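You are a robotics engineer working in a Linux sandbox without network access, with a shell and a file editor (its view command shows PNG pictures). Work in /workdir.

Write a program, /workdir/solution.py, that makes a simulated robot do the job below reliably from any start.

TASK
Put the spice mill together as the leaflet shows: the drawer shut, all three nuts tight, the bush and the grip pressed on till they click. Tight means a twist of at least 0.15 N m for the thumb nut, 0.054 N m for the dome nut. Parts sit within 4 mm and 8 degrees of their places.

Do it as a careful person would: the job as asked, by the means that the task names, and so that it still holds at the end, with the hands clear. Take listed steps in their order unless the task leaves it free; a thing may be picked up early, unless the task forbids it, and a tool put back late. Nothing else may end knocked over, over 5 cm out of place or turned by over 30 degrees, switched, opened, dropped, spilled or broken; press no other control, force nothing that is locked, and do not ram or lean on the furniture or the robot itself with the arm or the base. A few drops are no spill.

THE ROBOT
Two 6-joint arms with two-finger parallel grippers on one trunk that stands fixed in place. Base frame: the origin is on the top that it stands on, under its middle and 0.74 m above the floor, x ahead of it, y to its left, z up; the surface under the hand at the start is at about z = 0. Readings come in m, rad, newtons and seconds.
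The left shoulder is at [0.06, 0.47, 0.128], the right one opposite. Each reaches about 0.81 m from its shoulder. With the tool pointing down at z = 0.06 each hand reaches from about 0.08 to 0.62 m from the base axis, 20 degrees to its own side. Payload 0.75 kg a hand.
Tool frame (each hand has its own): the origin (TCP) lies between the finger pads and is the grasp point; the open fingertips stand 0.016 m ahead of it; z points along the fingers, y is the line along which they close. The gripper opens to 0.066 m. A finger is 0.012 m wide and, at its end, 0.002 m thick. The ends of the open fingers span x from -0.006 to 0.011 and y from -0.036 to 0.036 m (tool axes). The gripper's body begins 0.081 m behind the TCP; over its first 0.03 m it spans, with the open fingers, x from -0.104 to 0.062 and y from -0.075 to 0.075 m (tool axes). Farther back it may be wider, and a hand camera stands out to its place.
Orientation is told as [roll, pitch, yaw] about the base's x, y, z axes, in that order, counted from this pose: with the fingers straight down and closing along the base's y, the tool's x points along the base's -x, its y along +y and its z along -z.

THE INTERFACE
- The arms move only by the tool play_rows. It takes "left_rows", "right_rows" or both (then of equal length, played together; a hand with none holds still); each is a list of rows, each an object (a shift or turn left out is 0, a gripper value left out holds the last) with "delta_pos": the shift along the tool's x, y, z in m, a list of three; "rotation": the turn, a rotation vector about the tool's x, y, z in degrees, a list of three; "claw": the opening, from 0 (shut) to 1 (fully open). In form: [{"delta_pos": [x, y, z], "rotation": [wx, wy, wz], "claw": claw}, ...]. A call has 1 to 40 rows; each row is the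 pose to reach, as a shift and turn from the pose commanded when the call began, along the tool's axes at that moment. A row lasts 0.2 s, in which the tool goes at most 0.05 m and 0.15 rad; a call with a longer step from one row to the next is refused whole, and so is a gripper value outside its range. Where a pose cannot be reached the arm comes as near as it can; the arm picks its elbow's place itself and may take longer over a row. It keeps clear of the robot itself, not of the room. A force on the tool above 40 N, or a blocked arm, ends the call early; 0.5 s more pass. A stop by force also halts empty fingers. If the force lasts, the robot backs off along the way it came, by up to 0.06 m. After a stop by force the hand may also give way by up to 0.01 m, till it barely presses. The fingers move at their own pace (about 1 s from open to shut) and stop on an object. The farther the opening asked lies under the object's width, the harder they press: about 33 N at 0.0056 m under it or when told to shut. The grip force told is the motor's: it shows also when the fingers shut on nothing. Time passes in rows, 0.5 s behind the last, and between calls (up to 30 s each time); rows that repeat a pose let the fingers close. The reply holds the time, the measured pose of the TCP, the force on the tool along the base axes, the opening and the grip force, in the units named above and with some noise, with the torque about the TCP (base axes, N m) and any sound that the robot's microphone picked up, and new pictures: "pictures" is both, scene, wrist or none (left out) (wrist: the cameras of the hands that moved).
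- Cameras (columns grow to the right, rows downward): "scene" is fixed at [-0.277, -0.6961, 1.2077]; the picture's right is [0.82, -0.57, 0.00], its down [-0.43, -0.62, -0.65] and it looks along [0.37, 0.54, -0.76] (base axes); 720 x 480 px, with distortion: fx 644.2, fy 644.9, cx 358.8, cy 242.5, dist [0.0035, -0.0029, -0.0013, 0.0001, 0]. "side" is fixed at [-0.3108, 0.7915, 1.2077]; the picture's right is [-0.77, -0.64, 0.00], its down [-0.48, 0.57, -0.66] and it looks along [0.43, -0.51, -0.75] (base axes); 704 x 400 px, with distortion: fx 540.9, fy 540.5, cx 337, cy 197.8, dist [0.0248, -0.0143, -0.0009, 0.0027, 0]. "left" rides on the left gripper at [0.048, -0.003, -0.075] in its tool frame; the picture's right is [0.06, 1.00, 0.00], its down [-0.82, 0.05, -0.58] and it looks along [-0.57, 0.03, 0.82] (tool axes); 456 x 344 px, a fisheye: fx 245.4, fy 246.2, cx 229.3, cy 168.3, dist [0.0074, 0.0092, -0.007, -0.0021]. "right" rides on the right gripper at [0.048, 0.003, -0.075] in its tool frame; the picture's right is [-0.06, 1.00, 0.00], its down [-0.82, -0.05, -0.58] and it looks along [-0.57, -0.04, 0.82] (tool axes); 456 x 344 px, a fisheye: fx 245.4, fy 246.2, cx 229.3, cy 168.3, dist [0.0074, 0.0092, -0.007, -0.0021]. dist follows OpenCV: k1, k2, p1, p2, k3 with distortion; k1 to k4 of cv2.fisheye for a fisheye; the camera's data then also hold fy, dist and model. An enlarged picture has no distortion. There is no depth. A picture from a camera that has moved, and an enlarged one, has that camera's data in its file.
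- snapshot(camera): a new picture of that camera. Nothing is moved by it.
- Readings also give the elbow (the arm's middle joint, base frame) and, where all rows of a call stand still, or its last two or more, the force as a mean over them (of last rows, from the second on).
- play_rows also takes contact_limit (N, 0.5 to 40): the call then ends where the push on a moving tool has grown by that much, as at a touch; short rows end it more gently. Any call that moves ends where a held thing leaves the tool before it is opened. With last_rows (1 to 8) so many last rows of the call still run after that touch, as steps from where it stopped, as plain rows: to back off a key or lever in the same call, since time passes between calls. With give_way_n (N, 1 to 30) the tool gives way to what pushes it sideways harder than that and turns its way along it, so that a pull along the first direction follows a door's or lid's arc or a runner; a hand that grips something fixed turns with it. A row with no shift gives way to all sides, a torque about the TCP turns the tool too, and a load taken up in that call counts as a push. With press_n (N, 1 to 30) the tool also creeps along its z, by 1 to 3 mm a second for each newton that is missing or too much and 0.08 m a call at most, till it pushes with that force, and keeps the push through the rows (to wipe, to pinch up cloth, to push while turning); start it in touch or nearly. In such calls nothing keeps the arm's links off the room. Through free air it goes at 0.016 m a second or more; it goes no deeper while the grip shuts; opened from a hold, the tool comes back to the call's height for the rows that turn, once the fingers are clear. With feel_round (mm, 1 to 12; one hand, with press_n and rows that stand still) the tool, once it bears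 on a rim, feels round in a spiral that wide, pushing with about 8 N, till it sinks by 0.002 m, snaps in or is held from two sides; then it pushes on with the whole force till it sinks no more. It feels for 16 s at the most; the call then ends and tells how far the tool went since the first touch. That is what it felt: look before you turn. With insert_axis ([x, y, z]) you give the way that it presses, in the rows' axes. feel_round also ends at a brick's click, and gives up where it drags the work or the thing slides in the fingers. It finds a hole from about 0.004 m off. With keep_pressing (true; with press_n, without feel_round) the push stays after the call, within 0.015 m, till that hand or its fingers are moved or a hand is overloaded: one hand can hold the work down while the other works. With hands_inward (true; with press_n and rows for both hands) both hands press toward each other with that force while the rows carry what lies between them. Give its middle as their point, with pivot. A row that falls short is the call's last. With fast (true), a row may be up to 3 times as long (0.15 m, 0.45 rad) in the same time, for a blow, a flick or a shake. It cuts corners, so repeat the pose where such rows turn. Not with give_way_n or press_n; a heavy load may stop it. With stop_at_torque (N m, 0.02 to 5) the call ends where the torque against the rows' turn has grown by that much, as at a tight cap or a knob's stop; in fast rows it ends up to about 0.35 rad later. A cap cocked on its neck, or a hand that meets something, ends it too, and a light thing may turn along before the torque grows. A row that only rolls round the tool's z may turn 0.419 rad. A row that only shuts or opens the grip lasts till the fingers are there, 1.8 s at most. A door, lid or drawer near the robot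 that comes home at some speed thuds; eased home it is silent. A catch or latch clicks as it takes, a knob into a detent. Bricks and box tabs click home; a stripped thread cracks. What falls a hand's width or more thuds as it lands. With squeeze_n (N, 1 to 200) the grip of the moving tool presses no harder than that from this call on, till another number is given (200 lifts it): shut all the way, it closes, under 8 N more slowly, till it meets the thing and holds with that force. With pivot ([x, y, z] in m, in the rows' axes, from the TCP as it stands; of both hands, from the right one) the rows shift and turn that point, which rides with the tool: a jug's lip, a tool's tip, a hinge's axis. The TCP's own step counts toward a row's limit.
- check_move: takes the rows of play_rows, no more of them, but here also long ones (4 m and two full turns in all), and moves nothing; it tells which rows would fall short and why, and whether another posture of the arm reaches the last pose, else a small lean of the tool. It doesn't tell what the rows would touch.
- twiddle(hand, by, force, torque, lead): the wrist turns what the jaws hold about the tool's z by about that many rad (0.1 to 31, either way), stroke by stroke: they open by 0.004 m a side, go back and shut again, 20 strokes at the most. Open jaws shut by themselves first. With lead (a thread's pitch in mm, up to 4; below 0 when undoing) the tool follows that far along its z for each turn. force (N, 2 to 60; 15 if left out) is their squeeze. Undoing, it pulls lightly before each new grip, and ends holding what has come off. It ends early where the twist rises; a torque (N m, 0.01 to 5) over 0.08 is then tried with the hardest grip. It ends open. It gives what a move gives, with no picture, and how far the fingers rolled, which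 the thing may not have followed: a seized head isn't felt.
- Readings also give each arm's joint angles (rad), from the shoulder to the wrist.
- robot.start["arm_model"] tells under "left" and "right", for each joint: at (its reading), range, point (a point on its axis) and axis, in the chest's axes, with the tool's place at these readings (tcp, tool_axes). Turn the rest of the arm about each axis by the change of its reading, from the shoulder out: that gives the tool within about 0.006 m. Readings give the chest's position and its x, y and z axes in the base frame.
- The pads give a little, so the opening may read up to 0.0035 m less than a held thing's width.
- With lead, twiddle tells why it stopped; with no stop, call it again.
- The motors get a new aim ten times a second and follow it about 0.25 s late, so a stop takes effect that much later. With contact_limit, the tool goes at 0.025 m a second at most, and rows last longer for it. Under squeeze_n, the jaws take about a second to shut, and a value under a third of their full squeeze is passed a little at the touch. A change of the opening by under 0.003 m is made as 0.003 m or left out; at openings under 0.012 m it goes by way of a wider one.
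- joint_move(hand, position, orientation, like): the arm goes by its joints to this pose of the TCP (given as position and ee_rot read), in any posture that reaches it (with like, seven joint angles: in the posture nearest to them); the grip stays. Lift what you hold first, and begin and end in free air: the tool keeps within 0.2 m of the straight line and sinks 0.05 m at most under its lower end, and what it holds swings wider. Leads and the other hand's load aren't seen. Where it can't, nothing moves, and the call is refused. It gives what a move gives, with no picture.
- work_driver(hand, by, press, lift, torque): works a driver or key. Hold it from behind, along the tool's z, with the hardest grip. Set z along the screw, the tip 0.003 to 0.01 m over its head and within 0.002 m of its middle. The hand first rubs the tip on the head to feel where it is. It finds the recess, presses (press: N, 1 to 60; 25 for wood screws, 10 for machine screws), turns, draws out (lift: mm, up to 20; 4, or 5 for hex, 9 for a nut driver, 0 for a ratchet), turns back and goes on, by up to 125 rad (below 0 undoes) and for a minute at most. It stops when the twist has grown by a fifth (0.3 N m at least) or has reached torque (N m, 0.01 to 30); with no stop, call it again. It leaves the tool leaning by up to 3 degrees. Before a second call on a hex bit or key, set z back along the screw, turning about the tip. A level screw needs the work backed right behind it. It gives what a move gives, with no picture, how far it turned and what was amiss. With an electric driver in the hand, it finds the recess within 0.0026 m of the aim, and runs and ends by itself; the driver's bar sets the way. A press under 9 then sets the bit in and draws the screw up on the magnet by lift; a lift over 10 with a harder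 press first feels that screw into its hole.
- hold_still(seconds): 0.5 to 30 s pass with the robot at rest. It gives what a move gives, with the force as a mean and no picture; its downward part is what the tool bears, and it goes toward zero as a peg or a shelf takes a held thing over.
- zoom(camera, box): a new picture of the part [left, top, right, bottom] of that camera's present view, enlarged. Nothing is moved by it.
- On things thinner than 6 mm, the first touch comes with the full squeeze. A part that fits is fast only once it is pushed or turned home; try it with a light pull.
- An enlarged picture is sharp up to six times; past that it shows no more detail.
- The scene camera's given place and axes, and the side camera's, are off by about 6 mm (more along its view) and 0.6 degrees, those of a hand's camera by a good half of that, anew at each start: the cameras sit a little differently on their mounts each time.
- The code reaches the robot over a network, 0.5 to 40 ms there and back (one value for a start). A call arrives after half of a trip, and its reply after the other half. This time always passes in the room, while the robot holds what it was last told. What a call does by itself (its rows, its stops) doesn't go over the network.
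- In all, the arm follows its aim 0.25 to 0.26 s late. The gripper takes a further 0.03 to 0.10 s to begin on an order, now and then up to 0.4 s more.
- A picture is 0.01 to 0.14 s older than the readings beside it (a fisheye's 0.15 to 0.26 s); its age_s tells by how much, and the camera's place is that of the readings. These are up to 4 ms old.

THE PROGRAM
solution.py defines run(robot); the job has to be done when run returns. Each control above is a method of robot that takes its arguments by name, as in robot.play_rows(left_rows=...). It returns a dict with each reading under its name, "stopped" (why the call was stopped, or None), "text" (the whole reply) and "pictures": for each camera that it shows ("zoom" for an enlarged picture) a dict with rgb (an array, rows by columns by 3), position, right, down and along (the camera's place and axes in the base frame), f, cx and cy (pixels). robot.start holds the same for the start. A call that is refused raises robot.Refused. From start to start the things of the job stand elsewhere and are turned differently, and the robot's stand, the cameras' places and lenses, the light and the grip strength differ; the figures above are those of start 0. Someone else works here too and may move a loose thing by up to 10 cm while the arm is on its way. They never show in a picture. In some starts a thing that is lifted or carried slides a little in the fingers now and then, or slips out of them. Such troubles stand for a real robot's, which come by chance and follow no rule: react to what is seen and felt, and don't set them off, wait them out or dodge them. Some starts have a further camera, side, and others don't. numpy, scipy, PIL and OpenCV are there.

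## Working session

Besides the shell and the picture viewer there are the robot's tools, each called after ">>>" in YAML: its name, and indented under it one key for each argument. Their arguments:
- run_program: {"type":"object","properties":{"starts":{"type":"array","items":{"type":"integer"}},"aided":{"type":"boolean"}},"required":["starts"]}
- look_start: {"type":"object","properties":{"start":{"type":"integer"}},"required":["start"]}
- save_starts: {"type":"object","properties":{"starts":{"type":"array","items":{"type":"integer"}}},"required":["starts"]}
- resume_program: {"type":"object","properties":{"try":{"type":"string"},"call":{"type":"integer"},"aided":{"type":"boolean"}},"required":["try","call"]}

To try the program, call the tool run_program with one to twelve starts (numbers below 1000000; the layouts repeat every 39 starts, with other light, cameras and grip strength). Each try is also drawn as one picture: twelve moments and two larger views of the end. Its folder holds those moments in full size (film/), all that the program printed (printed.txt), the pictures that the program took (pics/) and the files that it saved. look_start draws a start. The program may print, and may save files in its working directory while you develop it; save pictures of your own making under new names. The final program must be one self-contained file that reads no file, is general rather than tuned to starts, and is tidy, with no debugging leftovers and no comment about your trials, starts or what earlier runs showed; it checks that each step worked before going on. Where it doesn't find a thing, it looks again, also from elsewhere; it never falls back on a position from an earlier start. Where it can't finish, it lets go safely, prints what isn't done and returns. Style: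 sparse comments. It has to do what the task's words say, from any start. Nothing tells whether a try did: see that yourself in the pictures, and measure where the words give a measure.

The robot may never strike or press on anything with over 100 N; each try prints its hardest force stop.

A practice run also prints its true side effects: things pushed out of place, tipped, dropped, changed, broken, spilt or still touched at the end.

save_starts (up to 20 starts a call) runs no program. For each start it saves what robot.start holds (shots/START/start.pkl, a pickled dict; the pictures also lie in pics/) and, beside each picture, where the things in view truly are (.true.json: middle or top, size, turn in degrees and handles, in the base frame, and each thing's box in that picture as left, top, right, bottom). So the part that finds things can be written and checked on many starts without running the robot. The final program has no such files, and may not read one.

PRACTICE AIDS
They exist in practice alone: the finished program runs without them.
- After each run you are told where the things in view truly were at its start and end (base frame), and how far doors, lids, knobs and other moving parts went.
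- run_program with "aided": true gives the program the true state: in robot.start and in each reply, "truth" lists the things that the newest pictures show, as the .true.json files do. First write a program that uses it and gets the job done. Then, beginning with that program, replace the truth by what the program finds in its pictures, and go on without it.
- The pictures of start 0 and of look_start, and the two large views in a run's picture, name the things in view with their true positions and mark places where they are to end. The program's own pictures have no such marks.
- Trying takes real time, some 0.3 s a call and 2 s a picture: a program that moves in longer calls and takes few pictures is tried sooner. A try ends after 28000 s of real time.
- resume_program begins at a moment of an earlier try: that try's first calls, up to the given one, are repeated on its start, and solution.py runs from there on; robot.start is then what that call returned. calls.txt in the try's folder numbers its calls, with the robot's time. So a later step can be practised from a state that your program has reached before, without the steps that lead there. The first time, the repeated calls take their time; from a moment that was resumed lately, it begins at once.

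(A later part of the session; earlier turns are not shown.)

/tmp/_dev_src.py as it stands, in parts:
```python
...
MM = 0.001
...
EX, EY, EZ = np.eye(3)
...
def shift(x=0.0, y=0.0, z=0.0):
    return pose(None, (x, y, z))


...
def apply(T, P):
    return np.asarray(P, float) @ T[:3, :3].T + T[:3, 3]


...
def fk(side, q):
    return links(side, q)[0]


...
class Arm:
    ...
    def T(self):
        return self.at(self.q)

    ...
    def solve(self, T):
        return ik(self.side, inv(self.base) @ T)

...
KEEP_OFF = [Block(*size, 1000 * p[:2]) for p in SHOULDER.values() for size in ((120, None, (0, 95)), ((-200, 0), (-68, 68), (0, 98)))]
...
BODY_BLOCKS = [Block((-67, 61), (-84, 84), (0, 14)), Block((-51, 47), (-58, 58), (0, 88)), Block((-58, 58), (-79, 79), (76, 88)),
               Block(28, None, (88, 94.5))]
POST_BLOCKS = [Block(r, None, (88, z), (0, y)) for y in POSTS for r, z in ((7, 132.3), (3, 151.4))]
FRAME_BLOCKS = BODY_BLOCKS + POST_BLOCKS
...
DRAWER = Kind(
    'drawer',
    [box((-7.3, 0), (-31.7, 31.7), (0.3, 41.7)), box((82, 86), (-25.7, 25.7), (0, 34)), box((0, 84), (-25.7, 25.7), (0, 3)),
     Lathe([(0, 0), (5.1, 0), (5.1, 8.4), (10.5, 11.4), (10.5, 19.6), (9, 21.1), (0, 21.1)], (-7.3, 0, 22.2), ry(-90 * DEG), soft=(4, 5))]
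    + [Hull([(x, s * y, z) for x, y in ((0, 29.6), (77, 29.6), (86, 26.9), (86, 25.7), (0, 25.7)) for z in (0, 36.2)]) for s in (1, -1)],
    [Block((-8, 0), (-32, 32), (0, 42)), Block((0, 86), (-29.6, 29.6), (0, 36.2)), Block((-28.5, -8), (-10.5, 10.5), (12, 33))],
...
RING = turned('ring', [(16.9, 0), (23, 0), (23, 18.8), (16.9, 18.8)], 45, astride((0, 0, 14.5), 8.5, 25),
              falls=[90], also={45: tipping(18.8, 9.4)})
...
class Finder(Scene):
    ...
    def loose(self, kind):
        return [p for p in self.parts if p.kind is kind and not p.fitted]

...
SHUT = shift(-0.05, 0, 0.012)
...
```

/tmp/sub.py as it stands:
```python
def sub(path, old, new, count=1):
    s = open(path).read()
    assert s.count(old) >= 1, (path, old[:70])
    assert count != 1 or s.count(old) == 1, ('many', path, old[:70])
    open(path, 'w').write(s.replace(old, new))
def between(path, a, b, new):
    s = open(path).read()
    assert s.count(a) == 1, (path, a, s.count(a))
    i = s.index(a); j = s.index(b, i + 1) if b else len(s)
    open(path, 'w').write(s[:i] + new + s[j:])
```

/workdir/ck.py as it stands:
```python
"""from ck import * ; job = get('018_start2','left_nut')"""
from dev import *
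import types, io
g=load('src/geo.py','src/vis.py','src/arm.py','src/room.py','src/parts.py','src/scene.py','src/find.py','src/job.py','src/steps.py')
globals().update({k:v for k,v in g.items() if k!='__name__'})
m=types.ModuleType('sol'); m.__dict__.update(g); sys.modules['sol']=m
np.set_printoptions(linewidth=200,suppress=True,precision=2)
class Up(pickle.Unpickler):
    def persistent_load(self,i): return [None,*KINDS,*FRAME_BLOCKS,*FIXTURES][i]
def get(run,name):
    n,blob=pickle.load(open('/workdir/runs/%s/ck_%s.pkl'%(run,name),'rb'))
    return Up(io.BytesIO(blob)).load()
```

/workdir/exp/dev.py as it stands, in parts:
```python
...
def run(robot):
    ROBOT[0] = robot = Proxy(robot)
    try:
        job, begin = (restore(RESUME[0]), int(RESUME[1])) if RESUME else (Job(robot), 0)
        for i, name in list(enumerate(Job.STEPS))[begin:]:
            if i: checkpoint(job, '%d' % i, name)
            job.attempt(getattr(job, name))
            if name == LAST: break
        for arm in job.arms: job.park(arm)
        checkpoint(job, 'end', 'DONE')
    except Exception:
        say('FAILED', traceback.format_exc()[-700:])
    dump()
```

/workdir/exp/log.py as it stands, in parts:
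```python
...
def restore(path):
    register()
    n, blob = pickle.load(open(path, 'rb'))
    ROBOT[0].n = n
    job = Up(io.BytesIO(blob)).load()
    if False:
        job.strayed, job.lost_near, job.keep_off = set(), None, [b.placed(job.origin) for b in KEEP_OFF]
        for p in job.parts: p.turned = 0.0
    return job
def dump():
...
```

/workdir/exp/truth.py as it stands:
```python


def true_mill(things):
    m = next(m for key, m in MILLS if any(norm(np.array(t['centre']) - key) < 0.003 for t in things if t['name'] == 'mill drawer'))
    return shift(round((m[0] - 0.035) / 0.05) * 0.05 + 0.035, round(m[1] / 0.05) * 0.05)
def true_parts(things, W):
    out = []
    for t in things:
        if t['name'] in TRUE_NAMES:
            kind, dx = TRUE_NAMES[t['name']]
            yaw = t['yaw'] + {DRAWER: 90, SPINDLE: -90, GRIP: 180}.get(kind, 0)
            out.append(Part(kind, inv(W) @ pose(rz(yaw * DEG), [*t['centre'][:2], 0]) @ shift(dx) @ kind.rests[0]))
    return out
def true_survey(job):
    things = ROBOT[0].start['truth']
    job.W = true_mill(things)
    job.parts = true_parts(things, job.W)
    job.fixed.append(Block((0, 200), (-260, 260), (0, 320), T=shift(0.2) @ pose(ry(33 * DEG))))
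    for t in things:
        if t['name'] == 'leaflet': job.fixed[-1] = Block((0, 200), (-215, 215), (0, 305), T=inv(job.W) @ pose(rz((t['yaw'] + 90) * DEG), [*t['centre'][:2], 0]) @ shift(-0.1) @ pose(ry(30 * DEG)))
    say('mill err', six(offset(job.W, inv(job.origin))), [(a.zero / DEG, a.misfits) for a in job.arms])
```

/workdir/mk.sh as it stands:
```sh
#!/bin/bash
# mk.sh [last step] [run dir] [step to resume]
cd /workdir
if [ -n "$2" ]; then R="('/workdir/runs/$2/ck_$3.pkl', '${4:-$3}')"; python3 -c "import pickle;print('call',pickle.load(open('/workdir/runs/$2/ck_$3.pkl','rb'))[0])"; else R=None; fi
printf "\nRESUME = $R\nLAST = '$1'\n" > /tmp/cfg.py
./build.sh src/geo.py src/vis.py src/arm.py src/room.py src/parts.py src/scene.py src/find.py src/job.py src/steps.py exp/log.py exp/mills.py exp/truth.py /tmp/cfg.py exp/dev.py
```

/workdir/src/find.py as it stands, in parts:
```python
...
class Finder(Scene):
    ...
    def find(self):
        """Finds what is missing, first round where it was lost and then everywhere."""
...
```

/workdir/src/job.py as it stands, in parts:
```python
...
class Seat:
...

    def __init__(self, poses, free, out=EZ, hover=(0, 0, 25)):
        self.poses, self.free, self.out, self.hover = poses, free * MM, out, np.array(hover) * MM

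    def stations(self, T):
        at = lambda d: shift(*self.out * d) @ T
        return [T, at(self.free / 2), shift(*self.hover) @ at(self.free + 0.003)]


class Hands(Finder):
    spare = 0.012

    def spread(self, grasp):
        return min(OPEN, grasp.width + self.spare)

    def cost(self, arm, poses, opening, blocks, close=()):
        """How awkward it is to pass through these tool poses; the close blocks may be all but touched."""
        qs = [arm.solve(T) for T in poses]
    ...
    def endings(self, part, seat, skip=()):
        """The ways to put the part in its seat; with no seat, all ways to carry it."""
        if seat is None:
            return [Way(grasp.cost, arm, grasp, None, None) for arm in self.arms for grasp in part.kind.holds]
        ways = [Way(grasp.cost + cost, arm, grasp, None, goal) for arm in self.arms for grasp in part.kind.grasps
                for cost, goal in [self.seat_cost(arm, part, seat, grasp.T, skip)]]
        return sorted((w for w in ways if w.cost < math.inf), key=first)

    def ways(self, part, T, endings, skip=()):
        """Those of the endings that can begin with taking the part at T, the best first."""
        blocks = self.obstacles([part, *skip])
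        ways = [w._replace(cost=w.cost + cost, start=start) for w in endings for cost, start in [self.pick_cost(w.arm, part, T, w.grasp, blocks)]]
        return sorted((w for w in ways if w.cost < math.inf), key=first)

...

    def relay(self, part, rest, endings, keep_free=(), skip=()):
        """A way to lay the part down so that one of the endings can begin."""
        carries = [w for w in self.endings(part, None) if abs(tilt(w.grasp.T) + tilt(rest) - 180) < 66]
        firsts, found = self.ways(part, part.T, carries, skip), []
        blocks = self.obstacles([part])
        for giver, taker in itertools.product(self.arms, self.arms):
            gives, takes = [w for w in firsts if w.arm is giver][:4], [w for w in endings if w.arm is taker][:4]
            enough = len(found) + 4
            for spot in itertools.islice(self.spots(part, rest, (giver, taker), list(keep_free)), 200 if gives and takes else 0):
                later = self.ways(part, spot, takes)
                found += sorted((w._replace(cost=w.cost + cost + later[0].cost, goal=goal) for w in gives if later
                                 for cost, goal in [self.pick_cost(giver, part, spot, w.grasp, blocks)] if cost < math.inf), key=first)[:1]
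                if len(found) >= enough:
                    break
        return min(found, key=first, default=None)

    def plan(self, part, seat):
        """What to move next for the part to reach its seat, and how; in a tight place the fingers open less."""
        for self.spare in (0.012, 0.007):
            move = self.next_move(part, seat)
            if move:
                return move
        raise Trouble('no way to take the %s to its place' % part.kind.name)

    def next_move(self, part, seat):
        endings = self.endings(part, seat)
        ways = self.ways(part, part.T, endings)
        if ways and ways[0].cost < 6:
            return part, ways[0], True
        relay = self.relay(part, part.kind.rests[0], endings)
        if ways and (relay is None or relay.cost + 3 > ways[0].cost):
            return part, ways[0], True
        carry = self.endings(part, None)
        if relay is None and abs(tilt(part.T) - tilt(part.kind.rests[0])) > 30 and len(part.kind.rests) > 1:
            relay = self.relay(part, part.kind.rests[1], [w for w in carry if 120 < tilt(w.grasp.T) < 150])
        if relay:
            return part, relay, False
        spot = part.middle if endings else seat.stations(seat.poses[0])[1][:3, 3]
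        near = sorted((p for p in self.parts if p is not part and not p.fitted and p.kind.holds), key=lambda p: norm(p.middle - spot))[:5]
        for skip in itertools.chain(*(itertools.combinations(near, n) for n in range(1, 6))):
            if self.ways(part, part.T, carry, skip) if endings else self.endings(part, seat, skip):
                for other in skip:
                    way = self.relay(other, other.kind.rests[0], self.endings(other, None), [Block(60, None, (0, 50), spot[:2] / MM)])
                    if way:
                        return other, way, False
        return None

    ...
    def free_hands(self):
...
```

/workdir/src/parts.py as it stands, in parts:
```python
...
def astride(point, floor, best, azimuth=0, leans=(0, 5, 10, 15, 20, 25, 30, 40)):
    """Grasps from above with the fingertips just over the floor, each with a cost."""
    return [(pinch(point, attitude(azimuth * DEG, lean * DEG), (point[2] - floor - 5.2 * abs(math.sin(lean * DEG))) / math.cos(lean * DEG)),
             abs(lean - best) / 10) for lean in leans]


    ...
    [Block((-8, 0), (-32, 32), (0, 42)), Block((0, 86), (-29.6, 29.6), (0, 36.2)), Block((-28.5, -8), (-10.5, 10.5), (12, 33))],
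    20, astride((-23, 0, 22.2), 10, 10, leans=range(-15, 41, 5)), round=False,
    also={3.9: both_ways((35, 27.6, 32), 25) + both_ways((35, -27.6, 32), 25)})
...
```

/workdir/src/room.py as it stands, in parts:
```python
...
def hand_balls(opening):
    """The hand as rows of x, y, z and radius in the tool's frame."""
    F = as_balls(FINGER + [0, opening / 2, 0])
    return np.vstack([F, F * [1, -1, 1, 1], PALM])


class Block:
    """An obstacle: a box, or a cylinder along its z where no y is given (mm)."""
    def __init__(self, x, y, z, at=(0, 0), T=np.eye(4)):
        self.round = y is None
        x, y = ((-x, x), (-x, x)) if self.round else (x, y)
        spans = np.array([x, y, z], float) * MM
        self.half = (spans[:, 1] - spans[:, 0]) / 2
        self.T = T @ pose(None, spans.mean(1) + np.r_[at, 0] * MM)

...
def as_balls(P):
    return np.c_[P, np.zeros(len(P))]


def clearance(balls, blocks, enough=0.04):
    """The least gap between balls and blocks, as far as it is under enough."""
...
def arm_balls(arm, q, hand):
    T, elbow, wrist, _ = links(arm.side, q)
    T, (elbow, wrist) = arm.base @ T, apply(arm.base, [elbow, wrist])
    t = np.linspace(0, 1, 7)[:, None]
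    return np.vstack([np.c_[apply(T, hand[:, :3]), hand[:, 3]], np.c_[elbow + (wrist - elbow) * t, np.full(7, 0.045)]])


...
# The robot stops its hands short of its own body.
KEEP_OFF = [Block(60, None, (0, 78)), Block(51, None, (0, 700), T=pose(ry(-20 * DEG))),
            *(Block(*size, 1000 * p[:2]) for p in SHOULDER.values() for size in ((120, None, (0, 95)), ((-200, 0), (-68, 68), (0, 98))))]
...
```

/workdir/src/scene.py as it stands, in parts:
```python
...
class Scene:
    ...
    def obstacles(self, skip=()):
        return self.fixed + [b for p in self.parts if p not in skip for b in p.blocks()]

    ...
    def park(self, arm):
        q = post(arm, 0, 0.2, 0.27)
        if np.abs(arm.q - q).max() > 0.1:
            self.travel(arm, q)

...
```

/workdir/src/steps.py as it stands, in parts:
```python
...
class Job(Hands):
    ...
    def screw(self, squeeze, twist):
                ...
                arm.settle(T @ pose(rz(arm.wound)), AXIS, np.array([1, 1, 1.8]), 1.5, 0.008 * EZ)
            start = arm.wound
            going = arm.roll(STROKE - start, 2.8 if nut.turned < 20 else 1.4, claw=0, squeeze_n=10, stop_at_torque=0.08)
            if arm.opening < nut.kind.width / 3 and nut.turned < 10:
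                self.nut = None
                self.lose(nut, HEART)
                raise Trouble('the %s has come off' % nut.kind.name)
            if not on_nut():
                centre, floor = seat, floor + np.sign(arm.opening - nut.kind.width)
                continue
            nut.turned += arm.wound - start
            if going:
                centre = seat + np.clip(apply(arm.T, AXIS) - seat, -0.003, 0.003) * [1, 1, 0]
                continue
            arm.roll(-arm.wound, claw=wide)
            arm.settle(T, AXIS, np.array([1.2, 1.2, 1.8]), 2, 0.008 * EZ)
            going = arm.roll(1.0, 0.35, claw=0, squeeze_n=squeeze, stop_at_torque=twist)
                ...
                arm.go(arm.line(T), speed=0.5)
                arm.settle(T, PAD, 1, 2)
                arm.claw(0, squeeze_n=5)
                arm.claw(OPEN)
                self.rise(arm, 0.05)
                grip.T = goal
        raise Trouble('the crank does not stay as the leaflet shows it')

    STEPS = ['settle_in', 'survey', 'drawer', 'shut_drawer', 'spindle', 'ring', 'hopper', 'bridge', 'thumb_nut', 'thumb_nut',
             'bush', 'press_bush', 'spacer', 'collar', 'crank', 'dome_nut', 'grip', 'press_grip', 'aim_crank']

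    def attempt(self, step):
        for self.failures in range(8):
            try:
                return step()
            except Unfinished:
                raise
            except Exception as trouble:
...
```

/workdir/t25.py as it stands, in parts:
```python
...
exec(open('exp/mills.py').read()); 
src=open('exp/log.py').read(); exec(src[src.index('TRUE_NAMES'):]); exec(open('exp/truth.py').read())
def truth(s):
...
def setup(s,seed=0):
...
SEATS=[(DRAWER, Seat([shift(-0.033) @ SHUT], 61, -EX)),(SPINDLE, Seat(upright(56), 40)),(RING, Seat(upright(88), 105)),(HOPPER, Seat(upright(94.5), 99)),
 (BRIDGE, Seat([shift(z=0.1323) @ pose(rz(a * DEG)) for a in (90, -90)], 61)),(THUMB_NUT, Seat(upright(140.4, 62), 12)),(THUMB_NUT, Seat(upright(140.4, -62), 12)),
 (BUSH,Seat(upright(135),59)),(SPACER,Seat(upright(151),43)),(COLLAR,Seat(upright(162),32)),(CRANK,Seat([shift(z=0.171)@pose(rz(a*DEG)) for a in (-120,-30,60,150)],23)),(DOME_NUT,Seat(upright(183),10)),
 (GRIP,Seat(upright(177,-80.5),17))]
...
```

```bash
cd /workdir; python3 - <<'E'
exec(open('/tmp/sub.py').read())
sub('src/steps.py',"centre, floor = seat, floor + np.sign(arm.opening - nut.kind.width)","centre, floor = seat, np.clip(floor + np.sign(arm.opening - nut.kind.width), 2, 7)")
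s=open('exp/log.py').read(); i=s.index("    if False:"); j=s.index("    return job",i); open('exp/log.py','w').write(s[:i]+s[j:])
E
./mk.sh x; export OMP_NUM_THREADS=1; timeout 560 python3 t25.py
```

```text
0 36s dr:[rin]L2:L1 sp:L3 ri:L0 ho:L0 br:L1 th:R2:L0 th:R0 bu:L1 sp:R1 co:L1 cr:R1 do:R6 gr:R3 aim 0.0
1 24s dr:L1 sp:L4 ri:L0 ho:L0 br:L2 th:R0:L0 th:R0 bu:R1 sp:R1 co:L1 cr:R3 do:R7 gr:R2 aim 0.1
2 31s dr:L0 sp:L3 ri:L0 ho:L1 br:L1 th:L2:L0 th:L3 bu:L1 sp:L0 co:L1 cr:L4 do:R0:L0 gr:L7:R1 aim 0.0
3 45s dr:[col]L0:L0 sp:L10:R2 ri:L0 ho:L0 br:L0 th:R0:L0 th:R0 bu:L1 sp:R1 co:L1 cr:L1 do:R7 gr:R1 aim 0.0
4 28s dr:[bus]L0:L1 sp:L3 ri:L0 ho:L0 br:L0 th:L1 th:R0 bu:R1 sp:R1 co:R1 cr:R1 do:R6 gr:R1 aim 0.0
5 33s dr:L2:R0 sp:L2 ri:L2 ho:L0 br:L2 th:R0:L0 th:R1 bu:R2 sp:L1 co:R2 cr:R3:L1 do:R0:L0 gr:R2 aim 0.1
6 19s dr:L0 sp:L3 ri:L0 ho:L0 br:L2 th:R0:L0 th:R0 bu:R1 sp:L1 co:R3 cr:R2 do:R7 gr:R3 aim 0.1
7 30s dr:[thu]L0:L3 sp:L3:L1 ri:R0 ho:L0 br:L4 th:R5 th:R0 bu:R0 sp:R0 co:R0 cr:R0 do:R0 gr:R4 aim 0.0
8 30s dr:L0 sp:R5 ri:L0 ho:L0 br:L1 th:L0 th:R1:L1 bu:L0 sp:L0 co:L2 cr:L2 do:R1:L0 gr:R2 aim 0.3
9 25s dr:R0 sp:L3 ri:L0 ho:L0 br:L0 th:R1:L0 th:R0 bu:R1 sp:R1 co:R1 cr:R1 do:R7 gr:R6 aim 0.0
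10 33s dr:[rin]R1:L2:L0 sp:L8 ri:L0 ho:L0 br:L1 th:L4 th:L4 bu:L0 sp:R5 co:R4 cr:L3 do:R0:L0 gr:R5 aim 0.3
11 20s dr:L2 sp:R1 ri:L0 ho:R0 br:L1 th:R0:L0 th:R0 bu:L1 sp:R1 co:R1 cr:R7:R1 do:R6 gr:R1 aim 0.0
12 16s dr:R1 sp:L3 ri:R0 ho:R0 br:R0 th:R2:R0 th:R0 bu:R0 sp:R0 co:R0 cr:R0 do:R0 gr:R5:R2 aim 0.0
13 31s dr:R0 sp:L2 ri:L0 ho:L0 br:L2 th:R0:L0 th:R0 bu:L1 sp:R1 co:R1 cr:R1 do:R6 gr:R1 aim 0.0
14 37s dr:[thu]R0:L0 sp:L6 ri:L1 ho:L0 br:L0 th:R0:L0 th:L2 bu:L0 sp:R2 co:R2 cr:R2:L0 do:R0:L0 gr:R2 aim 0.1
15 24s dr:L0 sp:L4 ri:L0 ho:L0 br:L0 th:L5 th:R0 bu:R1 sp:R1 co:R1 cr:R1 do:R7 gr:L1 aim 0.0
16 22s dr:L0 sp:R5 ri:L0 ho:L0 br:L0 th:R0:L0 th:R0 bu:L1 sp:R1 co:R1 cr:R3:R1 do:R6 gr:R3:R1 aim 0.0
17 30s dr:L0 sp:R3:R2 ri:L0 ho:L0 br:L2 th:L0 th:L5 bu:R2 sp:R2 co:R2 cr:R2 do:L3 gr:R2 aim 0.1
18 18s dr:R1 sp:R2 ri:L2 ho:L0 br:L4 th:R4 th:R0 bu:R0 sp:R0 co:R0 cr:R2 do:R0 gr:R1 aim 0.0
19 19s dr:L0 sp:L5 ri:L0 ho:L0 br:L2 th:L1 th:R0 bu:R0 sp:R0 co:R0 cr:L3:R0 do:R0 gr:R1 aim 0.0
20 29s dr:L2 sp:L4:L2 ri:L1 ho:L0 br:L0 th:L0 th:L0 bu:L4 sp:L0 co:L0 cr:R1:L0 do:R0:L0 gr:R1 aim 0.1
21 24s dr:L2:L0 sp:L1 ri:L1 ho:L0 br:L1 th:L4 th:L5 bu:R3 sp:R4 co:L0 cr:L1 do:R0:L0 gr:R5 aim 0.3
22 14s dr:R1 sp:L1 ri:R0 ho:L0 br:L5 th:R2 th:R0 bu:R2 sp:R0 co:R1 cr:R0 do:R0 gr:R5 aim 0.0
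23 16s dr:L3 sp:R4 ri:R0 ho:L1 br:R2 th:R2 th:R0 bu:R0 sp:R0 co:R0 cr:R0 do:R0 gr:R1 aim 0.0
24 21s dr:[dom]R0:L3 sp:L4 ri:L3 ho:L1 br:L5 th:R1 th:R0 bu:R3 sp:R0 co:R0 cr:R1 do:R0 gr:R2 aim 0.0
25 26s dr:FAIL sp:R1 ri:L1 ho:L0 br:L1 th:L0 th:R0 bu:R0 sp:R0 co:R0 cr:R0 do:R3 gr:R1 aim 0.0
26 24s dr:[thu]L0:L3 sp:R3 ri:L0 ho:L1 br:L0 th:L0 th:L0 bu:L4 sp:L0 co:L0 cr:R5 do:L0 gr:R4 aim 0.3
27 31s dr:[thu]R0:L2:R0 sp:L3 ri:R0 ho:L1:R1 br:R0 th:R1 th:R0 bu:R0 sp:R0 co:R0 cr:R1 do:R0 gr:R4 aim 0.0
28 29s dr:L0 sp:L3 ri:L1 ho:L1 br:L0 th:R0:L0 th:R1:L1 bu:L0 sp:R3 co:L4 cr:R1:L0 do:L4 gr:L1 aim 0.4
29 29s dr:R0 sp:R5 ri:L0 ho:L0 br:L0 th:R0:L0 th:R0 bu:L1 sp:R1 co:L1 cr:R2 do:R7 gr:R1 aim 0.0
30 20s dr:L0 sp:L1 ri:L0 ho:L0 br:L0 th:L0 th:L2 bu:R4 sp:L0 co:R5 cr:R3:L1 do:R0:L0 gr:R1 aim 0.3
31 19s dr:R1 sp:L4 ri:R0 ho:R0 br:L3 th:L1:R1 th:R0 bu:R0 sp:R0 co:R0 cr:R0 do:R0 gr:R2 aim 0.0
32 38s dr:L0 sp:L7:R2 ri:R0 ho:L0 br:R0 th:R0:L0 th:R0 bu:L1 sp:R1 co:R1 cr:R2 do:R6 gr:R2 aim 0.0
33 30s dr:[thu]L0:L3 sp:L2 ri:L1 ho:L0 br:L6 th:L0 th:R1:L1 bu:R4 sp:L1 co:R5 cr:R0:L0 do:L1 gr:R2 aim 0.3
34 25s dr:[rin]R2:L2 sp:L2 ri:R0 ho:L0 br:R4 th:R0 th:R0 bu:R0 sp:R0 co:R0 cr:R2 do:R0 gr:R2 aim 0.0
35 21s dr:L0 sp:L2 ri:L0 ho:L1 br:L2 th:L0 th:R0:L0 bu:L0 sp:L2 co:L0 cr:R2:L0 do:R0:L0 gr:R2 aim 0.0
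36 24s dr:[rin]L1:R0 sp:L5 ri:R0 ho:R0 br:L4 th:R0 th:R0 bu:R0 sp:R0 co:R0 cr:R1 do:R0 gr:R1 aim 0.0
37 18s dr:[spi]R2:L2 sp:R2 ri:L0 ho:L0 br:L5 th:L0 th:R0 bu:R0 sp:R0 co:R0 cr:R3:R0 do:R0 gr:R2 aim 0.0
38 34s dr:[cra]L1:L0 sp:R1:L1 ri:L0 ho:R0 br:L0 th:R0:L0 th:R1:L1 bu:L0 sp:R4 co:R4 cr:L0 do:R0:L0 gr:R2 aim 0.3
```

```bash
cd /workdir; export OMP_NUM_THREADS=1; cat > t70.py <<'E'
from t25 import *
job=setup(25); part=job.loose(DRAWER)[0]; seat=SEATS[0][1]
blocks=[b for b in job.obstacles([part]) if b not in FRAME_BLOCKS]
print('lane',[round(1000*clearance(as_balls(apply(S,part.kind.points)),blocks)) for S in seat.stations(seat.poses[0])], job.origin[:3,3], [a.base[:3,3] for a in job.arms])
for arm in job.arms:
  for gr in DRAWER.grasps:
    row=[]
    for S in seat.stations(seat.poses[0])+[SHUT]:
        q=arm.solve(S@gr.T)
        if q is None: row.append('None'); continue
        H=hand_balls(0.028); B=arm_balls(arm,q,H); rd=np.c_[apply(fk(arm.side,q),H[:,:3]),H[:,3]]
        row.append('k%s b%d p%d m%d'%([round(1000*clearance(rd,[k],.09)) for k in KEEP_OFF[:2]],1000*clearance(B,blocks,.09),1000*clearance(B,POST_BLOCKS,.09),1000*clearance(B,BODY_BLOCKS,.09)))
    print(arm.side,round(math.degrees(math.asin(gr.T[0,2]))),' | '.join(row))
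E
python3 t70.py
```

```text
lane [8, -4, 9] [-0.24  0.    0.  ] [array([-0.23, -0.  ,  0.  ]), array([-0.24, -0.01,  0.  ])]
left -15 k[55, 72] b8 p20 m-1 | k[30, 42] b3 p23 m-1 | k[-3, 19] b8 p42 m28 | k[79, 90] b37 p13 m-12
left -10 k[48, 68] b8 p20 m8 | k[27, 40] b3 p26 m8 | k[-3, 17] b9 p50 m39 | k[71, 90] b38 p21 m-9
left -5 k[40, 59] b8 p22 m14 | k[22, 31] b3 p32 m17 | k[-4, 8] b9 p58 m49 | k[62, 90] b39 p26 m-5
left 0 k[33, 50] b9 p26 m19 | k[17, 22] b3 p39 m27 | k[-5, -1] b10 p68 m59 | k[54, 81] b39 p25 m-4
left 5 k[27, 42] b10 p31 m24 | k[12, 13] b3 p48 m38 | k[-5, -10] b7 p78 m69 | k[45, 73] b40 p25 m-4
left 10 k[20, 34] b10 p37 m30 | k[8, 5] b3 p57 m46 | k[-6, -18] b-1 p90 m79 | k[37, 65] b40 p26 m0
left 15 k[15, 25] b11 p46 m32 | k[3, -3] b3 p67 m54 | k[-7, -26] b-9 p90 m89 | k[28, 56] b40 p30 m3
left 20 k[8, 18] b12 p55 m32 | k[-1, -11] b3 p78 m61 | k[-7, -34] b-17 p90 m90 | k[19, 49] b39 p36 m7
left 25 k[2, 10] b12 p65 m31 | k[-4, -19] b-2 p89 m61 | k[-8, -42] b-24 p90 m90 | k[11, 41] b36 p43 m10
left 30 k[-6, 3] b5 p75 m31 | k[-7, -26] b-10 p90 m60 | k[-9, -49] b-32 p90 m90 | k[2, 34] b27 p52 m9
left 35 k[-13, -11] b-3 p86 m31 | k[-13, -39] b-27 p90 m60 | k[-10, -62] b-50 p90 m90 | k[-5, 20] b18 p61 m8
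left 40 k[-22, -28] b-15 p90 m31 | k[-22, -56] b-44 p90 m59 | k[-13, -79] b-67 p90 m90 | k[-8, 4] b10 p70 m8
right -15 k[58, 76] b8 p20 m-1 | k[33, 46] b3 p23 m-1 | k[0, 22] b8 p42 m28 | k[83, 90] b37 p13 m-12
right -10 k[51, 73] b8 p20 m8 | k[29, 44] b3 p26 m8 | k[-1, 22] b9 p50 m39 | k[75, 90] b38 p21 m-9
right -5 k[43, 64] b8 p22 m14 | k[24, 35] b3 p32 m17 | k[-2, 13] b9 p58 m49 | k[66, 90] b39 p26 m-5
right 0 k[35, 55] b9 p26 m19 | k[19, 27] b3 p39 m27 | k[-2, 4] b10 p68 m59 | k[57, 86] b39 p25 m-3
right 5 k[29, 47] b10 p31 m24 | k[14, 18] b3 p48 m38 | k[-3, -4] b7 p78 m69 | k[49, 78] b40 p25 m-4
right 10 k[22, 38] b10 p37 m30 | k[9, 10] b3 p57 m46 | k[-4, -13] b-1 p90 m79 | k[40, 69] b40 p26 m0
right 15 k[15, 30] b11 p46 m32 | k[5, 2] b3 p67 m54 | k[-5, -21] b-9 p90 m89 | k[32, 61] b40 p30 m3
right 20 k[8, 22] b12 p55 m32 | k[1, -6] b3 p78 m61 | k[-5, -28] b-17 p90 m90 | k[23, 53] b39 p36 m7
right 25 k[2, 15] b12 p65 m31 | k[-3, -13] b-2 p89 m61 | k[-7, -35] b-24 p90 m90 | k[15, 46] b36 p43 m10
right 30 k[-6, 8] b5 p75 m31 | k[-7, -20] b-10 p90 m60 | k[-9, -42] b-32 p90 m90 | k[7, 39] b27 p52 m9
right 35 k[-13, -6] b-3 p86 m31 | k[-13, -34] b-27 p90 m60 | k[-10, -56] b-50 p90 m90 | k[1, 25] b18 p61 m8
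right 40 k[-22, -22] b-15 p90 m31 | k[-22, -50] b-44 p90 m59 | k[-13, -71] b-67 p90 m90 | k[-3, 8] b10 p70 m8
```

```bash
cd /workdir; sed -i 's/KEEP_OFF = \[Block(60, None, (0, 78)), Block(51,/KEEP_OFF = [Block(52, None, (0, 72)), Block(50,/' src/room.py; ./mk.sh x; export OMP_NUM_THREADS=1; python3 t25.py 25 35; python3 - <<'E'
from t25 import *
for seed in range(1,7):
    job=setup(25,seed); part=job.loose(DRAWER)[0]; seat=SEATS[0][1]; out=[]
    try:
        for k in range(4):
            p,w,final=job.plan(part,seat); p.T=w.goal; out.append((p.kind.name,w.arm.side,round(w.cost,1),round(math.degrees(math.asin(w.grasp.T[0,2])))))
            if final: break
    except Trouble as e: out.append(str(e))
    print(seed,[a.base[:2,3]*1000 for a in job.arms],out)
E
```

```text
25 60s dr:[rin]L2:[hop]L0:[thu]L0:[thu]L0:[thu]L0:[thu]L0 sp:R1 ri:L0 ho:L0 br:L1 th:L0 th:R0 bu:R0 sp:R0 co:R0 cr:R0 do:R3 gr:R1 aim 0.0
35 31s dr:L0 sp:L2 ri:L0 ho:L1 br:L2 th:L0 th:R0:L0 bu:L0 sp:L2 co:L0 cr:R2:L0 do:R0:L0 gr:R2 aim 0.0
1 [array([-247.55,  -13.56]), array([-235.99,   -2.08])] [('ring', 'right', np.float64(1.8), 20), ('drawer', 'left', np.float64(3.8), -10), ('drawer', 'left', np.float64(1.5), 5)]
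2 [array([-227.56,   -6.24]), array([-243.1 ,   -4.64])] [('ring', 'right', np.float64(1.8), 20), ('hopper', 'left', np.float64(0.0), 32), ('thumb nut', 'left', np.float64(0.0), 0), ('spindle', 'left', np.float64(2.1), 85)]
3 [array([-238.72,   -0.3 ]), array([-233.4 ,    1.02])] [('ring', 'left', np.float64(1.8), 20), ('hopper', 'left', np.float64(0.0), 32), ('thumb nut', 'left', np.float64(0.0), 0), ('spindle', 'left', np.float64(2.8), 85)]
4 [array([-226.21,   -2.99]), array([-231.05,   -4.24])] ['no way to take the drawer to its place']
5 [array([-242.47,    1.91]), array([-234.14,   -4.98])] [('ring', 'left', np.float64(1.8), 20), ('hopper', 'left', np.float64(0.0), 32), ('thumb nut', 'left', np.float64(0.0), 0), ('spindle', 'left', np.float64(2.8), 85)]
6 [array([-237.76,    2.86]), array([-234.85,   -0.46])] [('ring', 'right', np.float64(1.8), 20), ('hopper', 'left', np.float64(0.0), 32), ('thumb nut', 'left', np.float64(0.0), 0), ('spindle', 'left', np.float64(2.8), 85)]
```

```bash
cd /workdir; cat > /tmp/e2.py <<'E'
exec(open('/tmp/sub.py').read())
R,J,S,C,P='src/room.py','src/job.py','src/steps.py','src/scene.py','src/parts.py'
sub(R,"KEEP_OFF = [Block(52, None, (0, 72)), Block(50,","KEEP_OFF = [Block(50,")
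between(J,"    def __init__(self, poses, free, out=EZ","class Hands",'''    def __init__(self, poses, free, out=EZ):
        self.poses, self.free, self.out = poses, free * MM, out

    def stations(self, T):
        """The seat, the tightest place on the way out, and a place to look from."""
        at = lambda d: shift(*self.out * d) @ T
        return [T, at(self.free / 2 if self.out is EZ else self.free), shift(z=0.025) @ at(self.free + 0.003)]


''')
sub(J,'''        for skip in itertools.chain(*(itertools.combinations(near, n) for n in range(1, 6))):
            if self.ways(part, part.T, carry, skip) if endings else self.endings(part, seat, skip):''','''        choice = lambda skip: len(self.ways(part, part.T, carry, skip) if endings else self.endings(part, seat, skip))
        now = choice(())
        for skip in itertools.chain(*(itertools.combinations(near, n) for n in range(1, 6))):
            if choice(skip) > now:''')
sub(J,"def relay(self, part, rest, endings, keep_free=(), skip=()):","def relay(self, part, rest, endings, keep_free=()):")
sub(J,"self.ways(part, part.T, carries, skip), []","self.ways(part, part.T, carries), []")
E
python3 /tmp/e2.py; ./mk.sh x; export OMP_NUM_THREADS=1; cat > t71.py <<'E'
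from t25 import *
def one(seed):
    job=setup(25,seed); part=job.loose(DRAWER)[0]; seat=SEATS[0][1]; out=[]
    try:
        for k in range(4):
            p,w,final=job.plan(part,seat); p.T=w.goal; out.append((p.kind.name,w.arm.side,round(float(w.cost),1),round(math.degrees(math.asin(w.grasp.T[0,2])))))
            if final: break
    except Trouble as e: out.append(str(e))
    return seed,[a.base[:2,3]*1000 for a in job.arms],out
with mp.Pool(2) as P:
    for r in P.imap(one,range(8)): print(*r)
E
python3 t71.py
```

```text
0 [array([-233.23,   -0.02]), array([-237.66,  -11.38])] [('ring', 'left', 1.8, 20), 'no way to take the drawer to its place']
1 [array([-247.55,  -13.56]), array([-235.99,   -2.08])] [('ring', 'right', 1.8, 20), 'no way to take the drawer to its place']
2 [array([-227.56,   -6.24]), array([-243.1 ,   -4.64])] [('ring', 'left', 1.8, 20), 'no way to take the drawer to its place']
3 [array([-238.72,   -0.3 ]), array([-233.4 ,    1.02])] [('ring', 'left', 1.8, 20), 'no way to take the drawer to its place']
4 [array([-226.21,   -2.99]), array([-231.05,   -4.24])] [('ring', 'left', 1.8, 20), 'no way to take the drawer to its place']
5 [array([-242.47,    1.91]), array([-234.14,   -4.98])] [('ring', 'left', 1.8, 20), 'no way to take the drawer to its place']
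6 [array([-237.76,    2.86]), array([-234.85,   -0.46])] [('ring', 'left', 1.8, 20), 'no way to take the drawer to its place']
7 [array([-237.45,   -9.68]), array([-239.67,    4.85])] [('ring', 'left', 1.8, 20), 'no way to take the drawer to its place']
```

```bash
cd /workdir; export OMP_NUM_THREADS=1; sed -i 's/^job=setup(25); part/job=setup(25); job.parts.remove(job.loose(RING)[0]); part/; s/KEEP_OFF\[:2\]/KEEP_OFF[:1]/' t70.py; python3 t70.py | awk 'NR<=7'; python3 - <<'E'
from t25 import *
job=setup(25); job.parts.remove(job.loose(RING)[0]); part=job.loose(DRAWER)[0]; seat=SEATS[0][1]
print([(w.arm.side,round(w.cost,1),round(math.degrees(math.asin(w.grasp.T[0,2])))) for w in job.endings(part,seat)])
print([(w.arm.side,round(w.cost,1),round(math.degrees(math.asin(w.grasp.T[0,2])))) for w in job.ways(part,part.T,job.endings(part,None))])
S=seat.stations(seat.poses[0])[1]
P=apply(S,part.kind.points)
print([(round(clearance(as_balls(P),[b],0.05)*1000),b.T[:3,3].round(3)) for b in job.obstacles([part]) if clearance(as_balls(P),[b],0.05)<0.02])
E
```

```text
lane [28, 12, 9] [-0.24  0.    0.  ] [array([-0.23, -0.  ,  0.  ]), array([-0.24, -0.01,  0.  ])]
left -15 k[73] b40 p20 m-1 | k[15] b11 p37 m4 | k[20] b8 p42 m28 | k[90] b48 p13 m-12
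left -10 k[69] b40 p20 m8 | k[12] b11 p43 m14 | k[18] b9 p50 m39 | k[90] b48 p21 m-9
left -5 k[60] b40 p22 m14 | k[3] b9 p51 m24 | k[9] b9 p58 m49 | k[90] b47 p26 m-5
left 0 k[51] b40 p26 m19 | k[-6] b8 p60 m34 | k[0] b10 p68 m59 | k[82] b47 p25 m-4
left 5 k[43] b39 p31 m24 | k[-14] b1 p71 m45 | k[-9] b7 p78 m69 | k[74] b47 p25 m-4
left 10 k[35] b39 p37 m30 | k[-23] b-7 p81 m56 | k[-17] b-1 p90 m79 | k[66] b47 p26 m0
[('right', np.float64(1.6), -5), ('right', np.float64(2.1), -10), ('left', np.float64(2.1), -10), ('left', np.float64(4.1), -5)]
[('left', np.float64(2.1), -10), ('left', np.float64(2.1), -10), ('left', np.float64(3.0), 0), ('left', np.float64(3.2), 10), ('left', np.float64(3.2), -20), ('left', np.float64(3.3), -20), ('left', np.float64(3.6), 10), ('left', np.float64(3.8), 0), ('left', np.float64(4.2), 0), ('left', np.float64(4.5), 20), ('left', np.float64(4.5), -30), ('left', np.float64(4.8), 20), ('left', np.float64(5.0), -30), ('left', np.float64(5.0), 0), ('left', np.float64(5.7), -40), ('left', np.float64(6.2), -40), ('left', np.float64(7.4), 30), ('left', np.float64(7.6), 30)]
[(12, array([-0.23,  0.  ,  0.03])), (-2, array([-0.  ,  0.  ,  0.01])), (7, array([-0.  ,  0.  ,  0.04]))]
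```

```bash
cd /workdir; python3 - <<'E'
exec(open('/tmp/sub.py').read())
sub('src/parts.py',"astride((-23, 0, 22.2), 10, 10, leans=range(-15, 41, 5)), round=False,","astride((-23, 0, 22.2), 10, 10, leans=range(0, 41, 5)) + astride((-25.5, 0, 22.2), 15, 10, leans=(-5, -10)), round=False,")
E
./mk.sh x; export OMP_NUM_THREADS=1; python3 t71.py
```

```text
0 [array([-233.23,   -0.02]), array([-237.66,  -11.38])] [('ring', 'left', 1.8, 20), ('drawer', 'left', 3.2, -10)]
1 [array([-247.55,  -13.56]), array([-235.99,   -2.08])] [('ring', 'right', 1.8, 20), ('drawer', 'left', 3.0, -10)]
2 [array([-227.56,   -6.24]), array([-243.1 ,   -4.64])] [('ring', 'left', 1.8, 20), ('drawer', 'left', 3.6, -10)]
3 [array([-238.72,   -0.3 ]), array([-233.4 ,    1.02])] [('ring', 'left', 1.8, 20), ('drawer', 'left', 3.2, -10)]
4 [array([-226.21,   -2.99]), array([-231.05,   -4.24])] [('ring', 'left', 1.8, 20), ('drawer', 'left', 4.4, -10)]
5 [array([-242.47,    1.91]), array([-234.14,   -4.98])] [('ring', 'left', 1.8, 20), ('drawer', 'left', 3.2, -10)]
6 [array([-237.76,    2.86]), array([-234.85,   -0.46])] [('ring', 'left', 1.8, 20), ('drawer', 'left', 3.2, -10)]
7 [array([-237.45,   -9.68]), array([-239.67,    4.85])] [('ring', 'left', 1.8, 20), ('drawer', 'left', 3.1, -10)]
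```

```bash
cd /workdir; cat > src/main.py <<'E'


def run(robot):
    job = Job(robot)
    for done, name in enumerate(Job.STEPS):
        try:
            job.attempt(getattr(job, name))
        except Unfinished as reason:
            print('Stopped: %s. Not done: %s.' % (reason, ', '.join(Job.STEPS[done:]).replace('_', ' ')))
            with contextlib.suppress(Exception):
                job.free_hands()
            with contextlib.suppress(Exception):
                job.withdraw()
            return
    print('The spice mill is together.')
E
python3 - <<'E'
exec(open('/tmp/sub.py').read())
sub('src/steps.py',"    STEPS = [",'''    def withdraw(self):
        for arm in self.arms:
            self.park(arm)

    STEPS = [''')
sub('src/steps.py',"'press_grip', 'aim_crank']","'press_grip', 'aim_crank', 'withdraw']")
sub('exp/dev.py',"        for arm in job.arms: job.park(arm)\n","")
E
cat > final.sh <<'E'
#!/bin/bash
cd /workdir
cat src/geo.py src/vis.py src/arm.py src/room.py src/parts.py src/scene.py src/find.py src/job.py src/steps.py src/main.py | grep -v -E '^\s*say\(' > solution.py
python3 -m py_compile solution.py; grep -n -E 'say\(|traceback|six\(' solution.py; wc solution.py
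E
chmod +x final.sh; ./final.sh; ./mk.sh x
```

```text
  2305  15104 113933 solution.py
```

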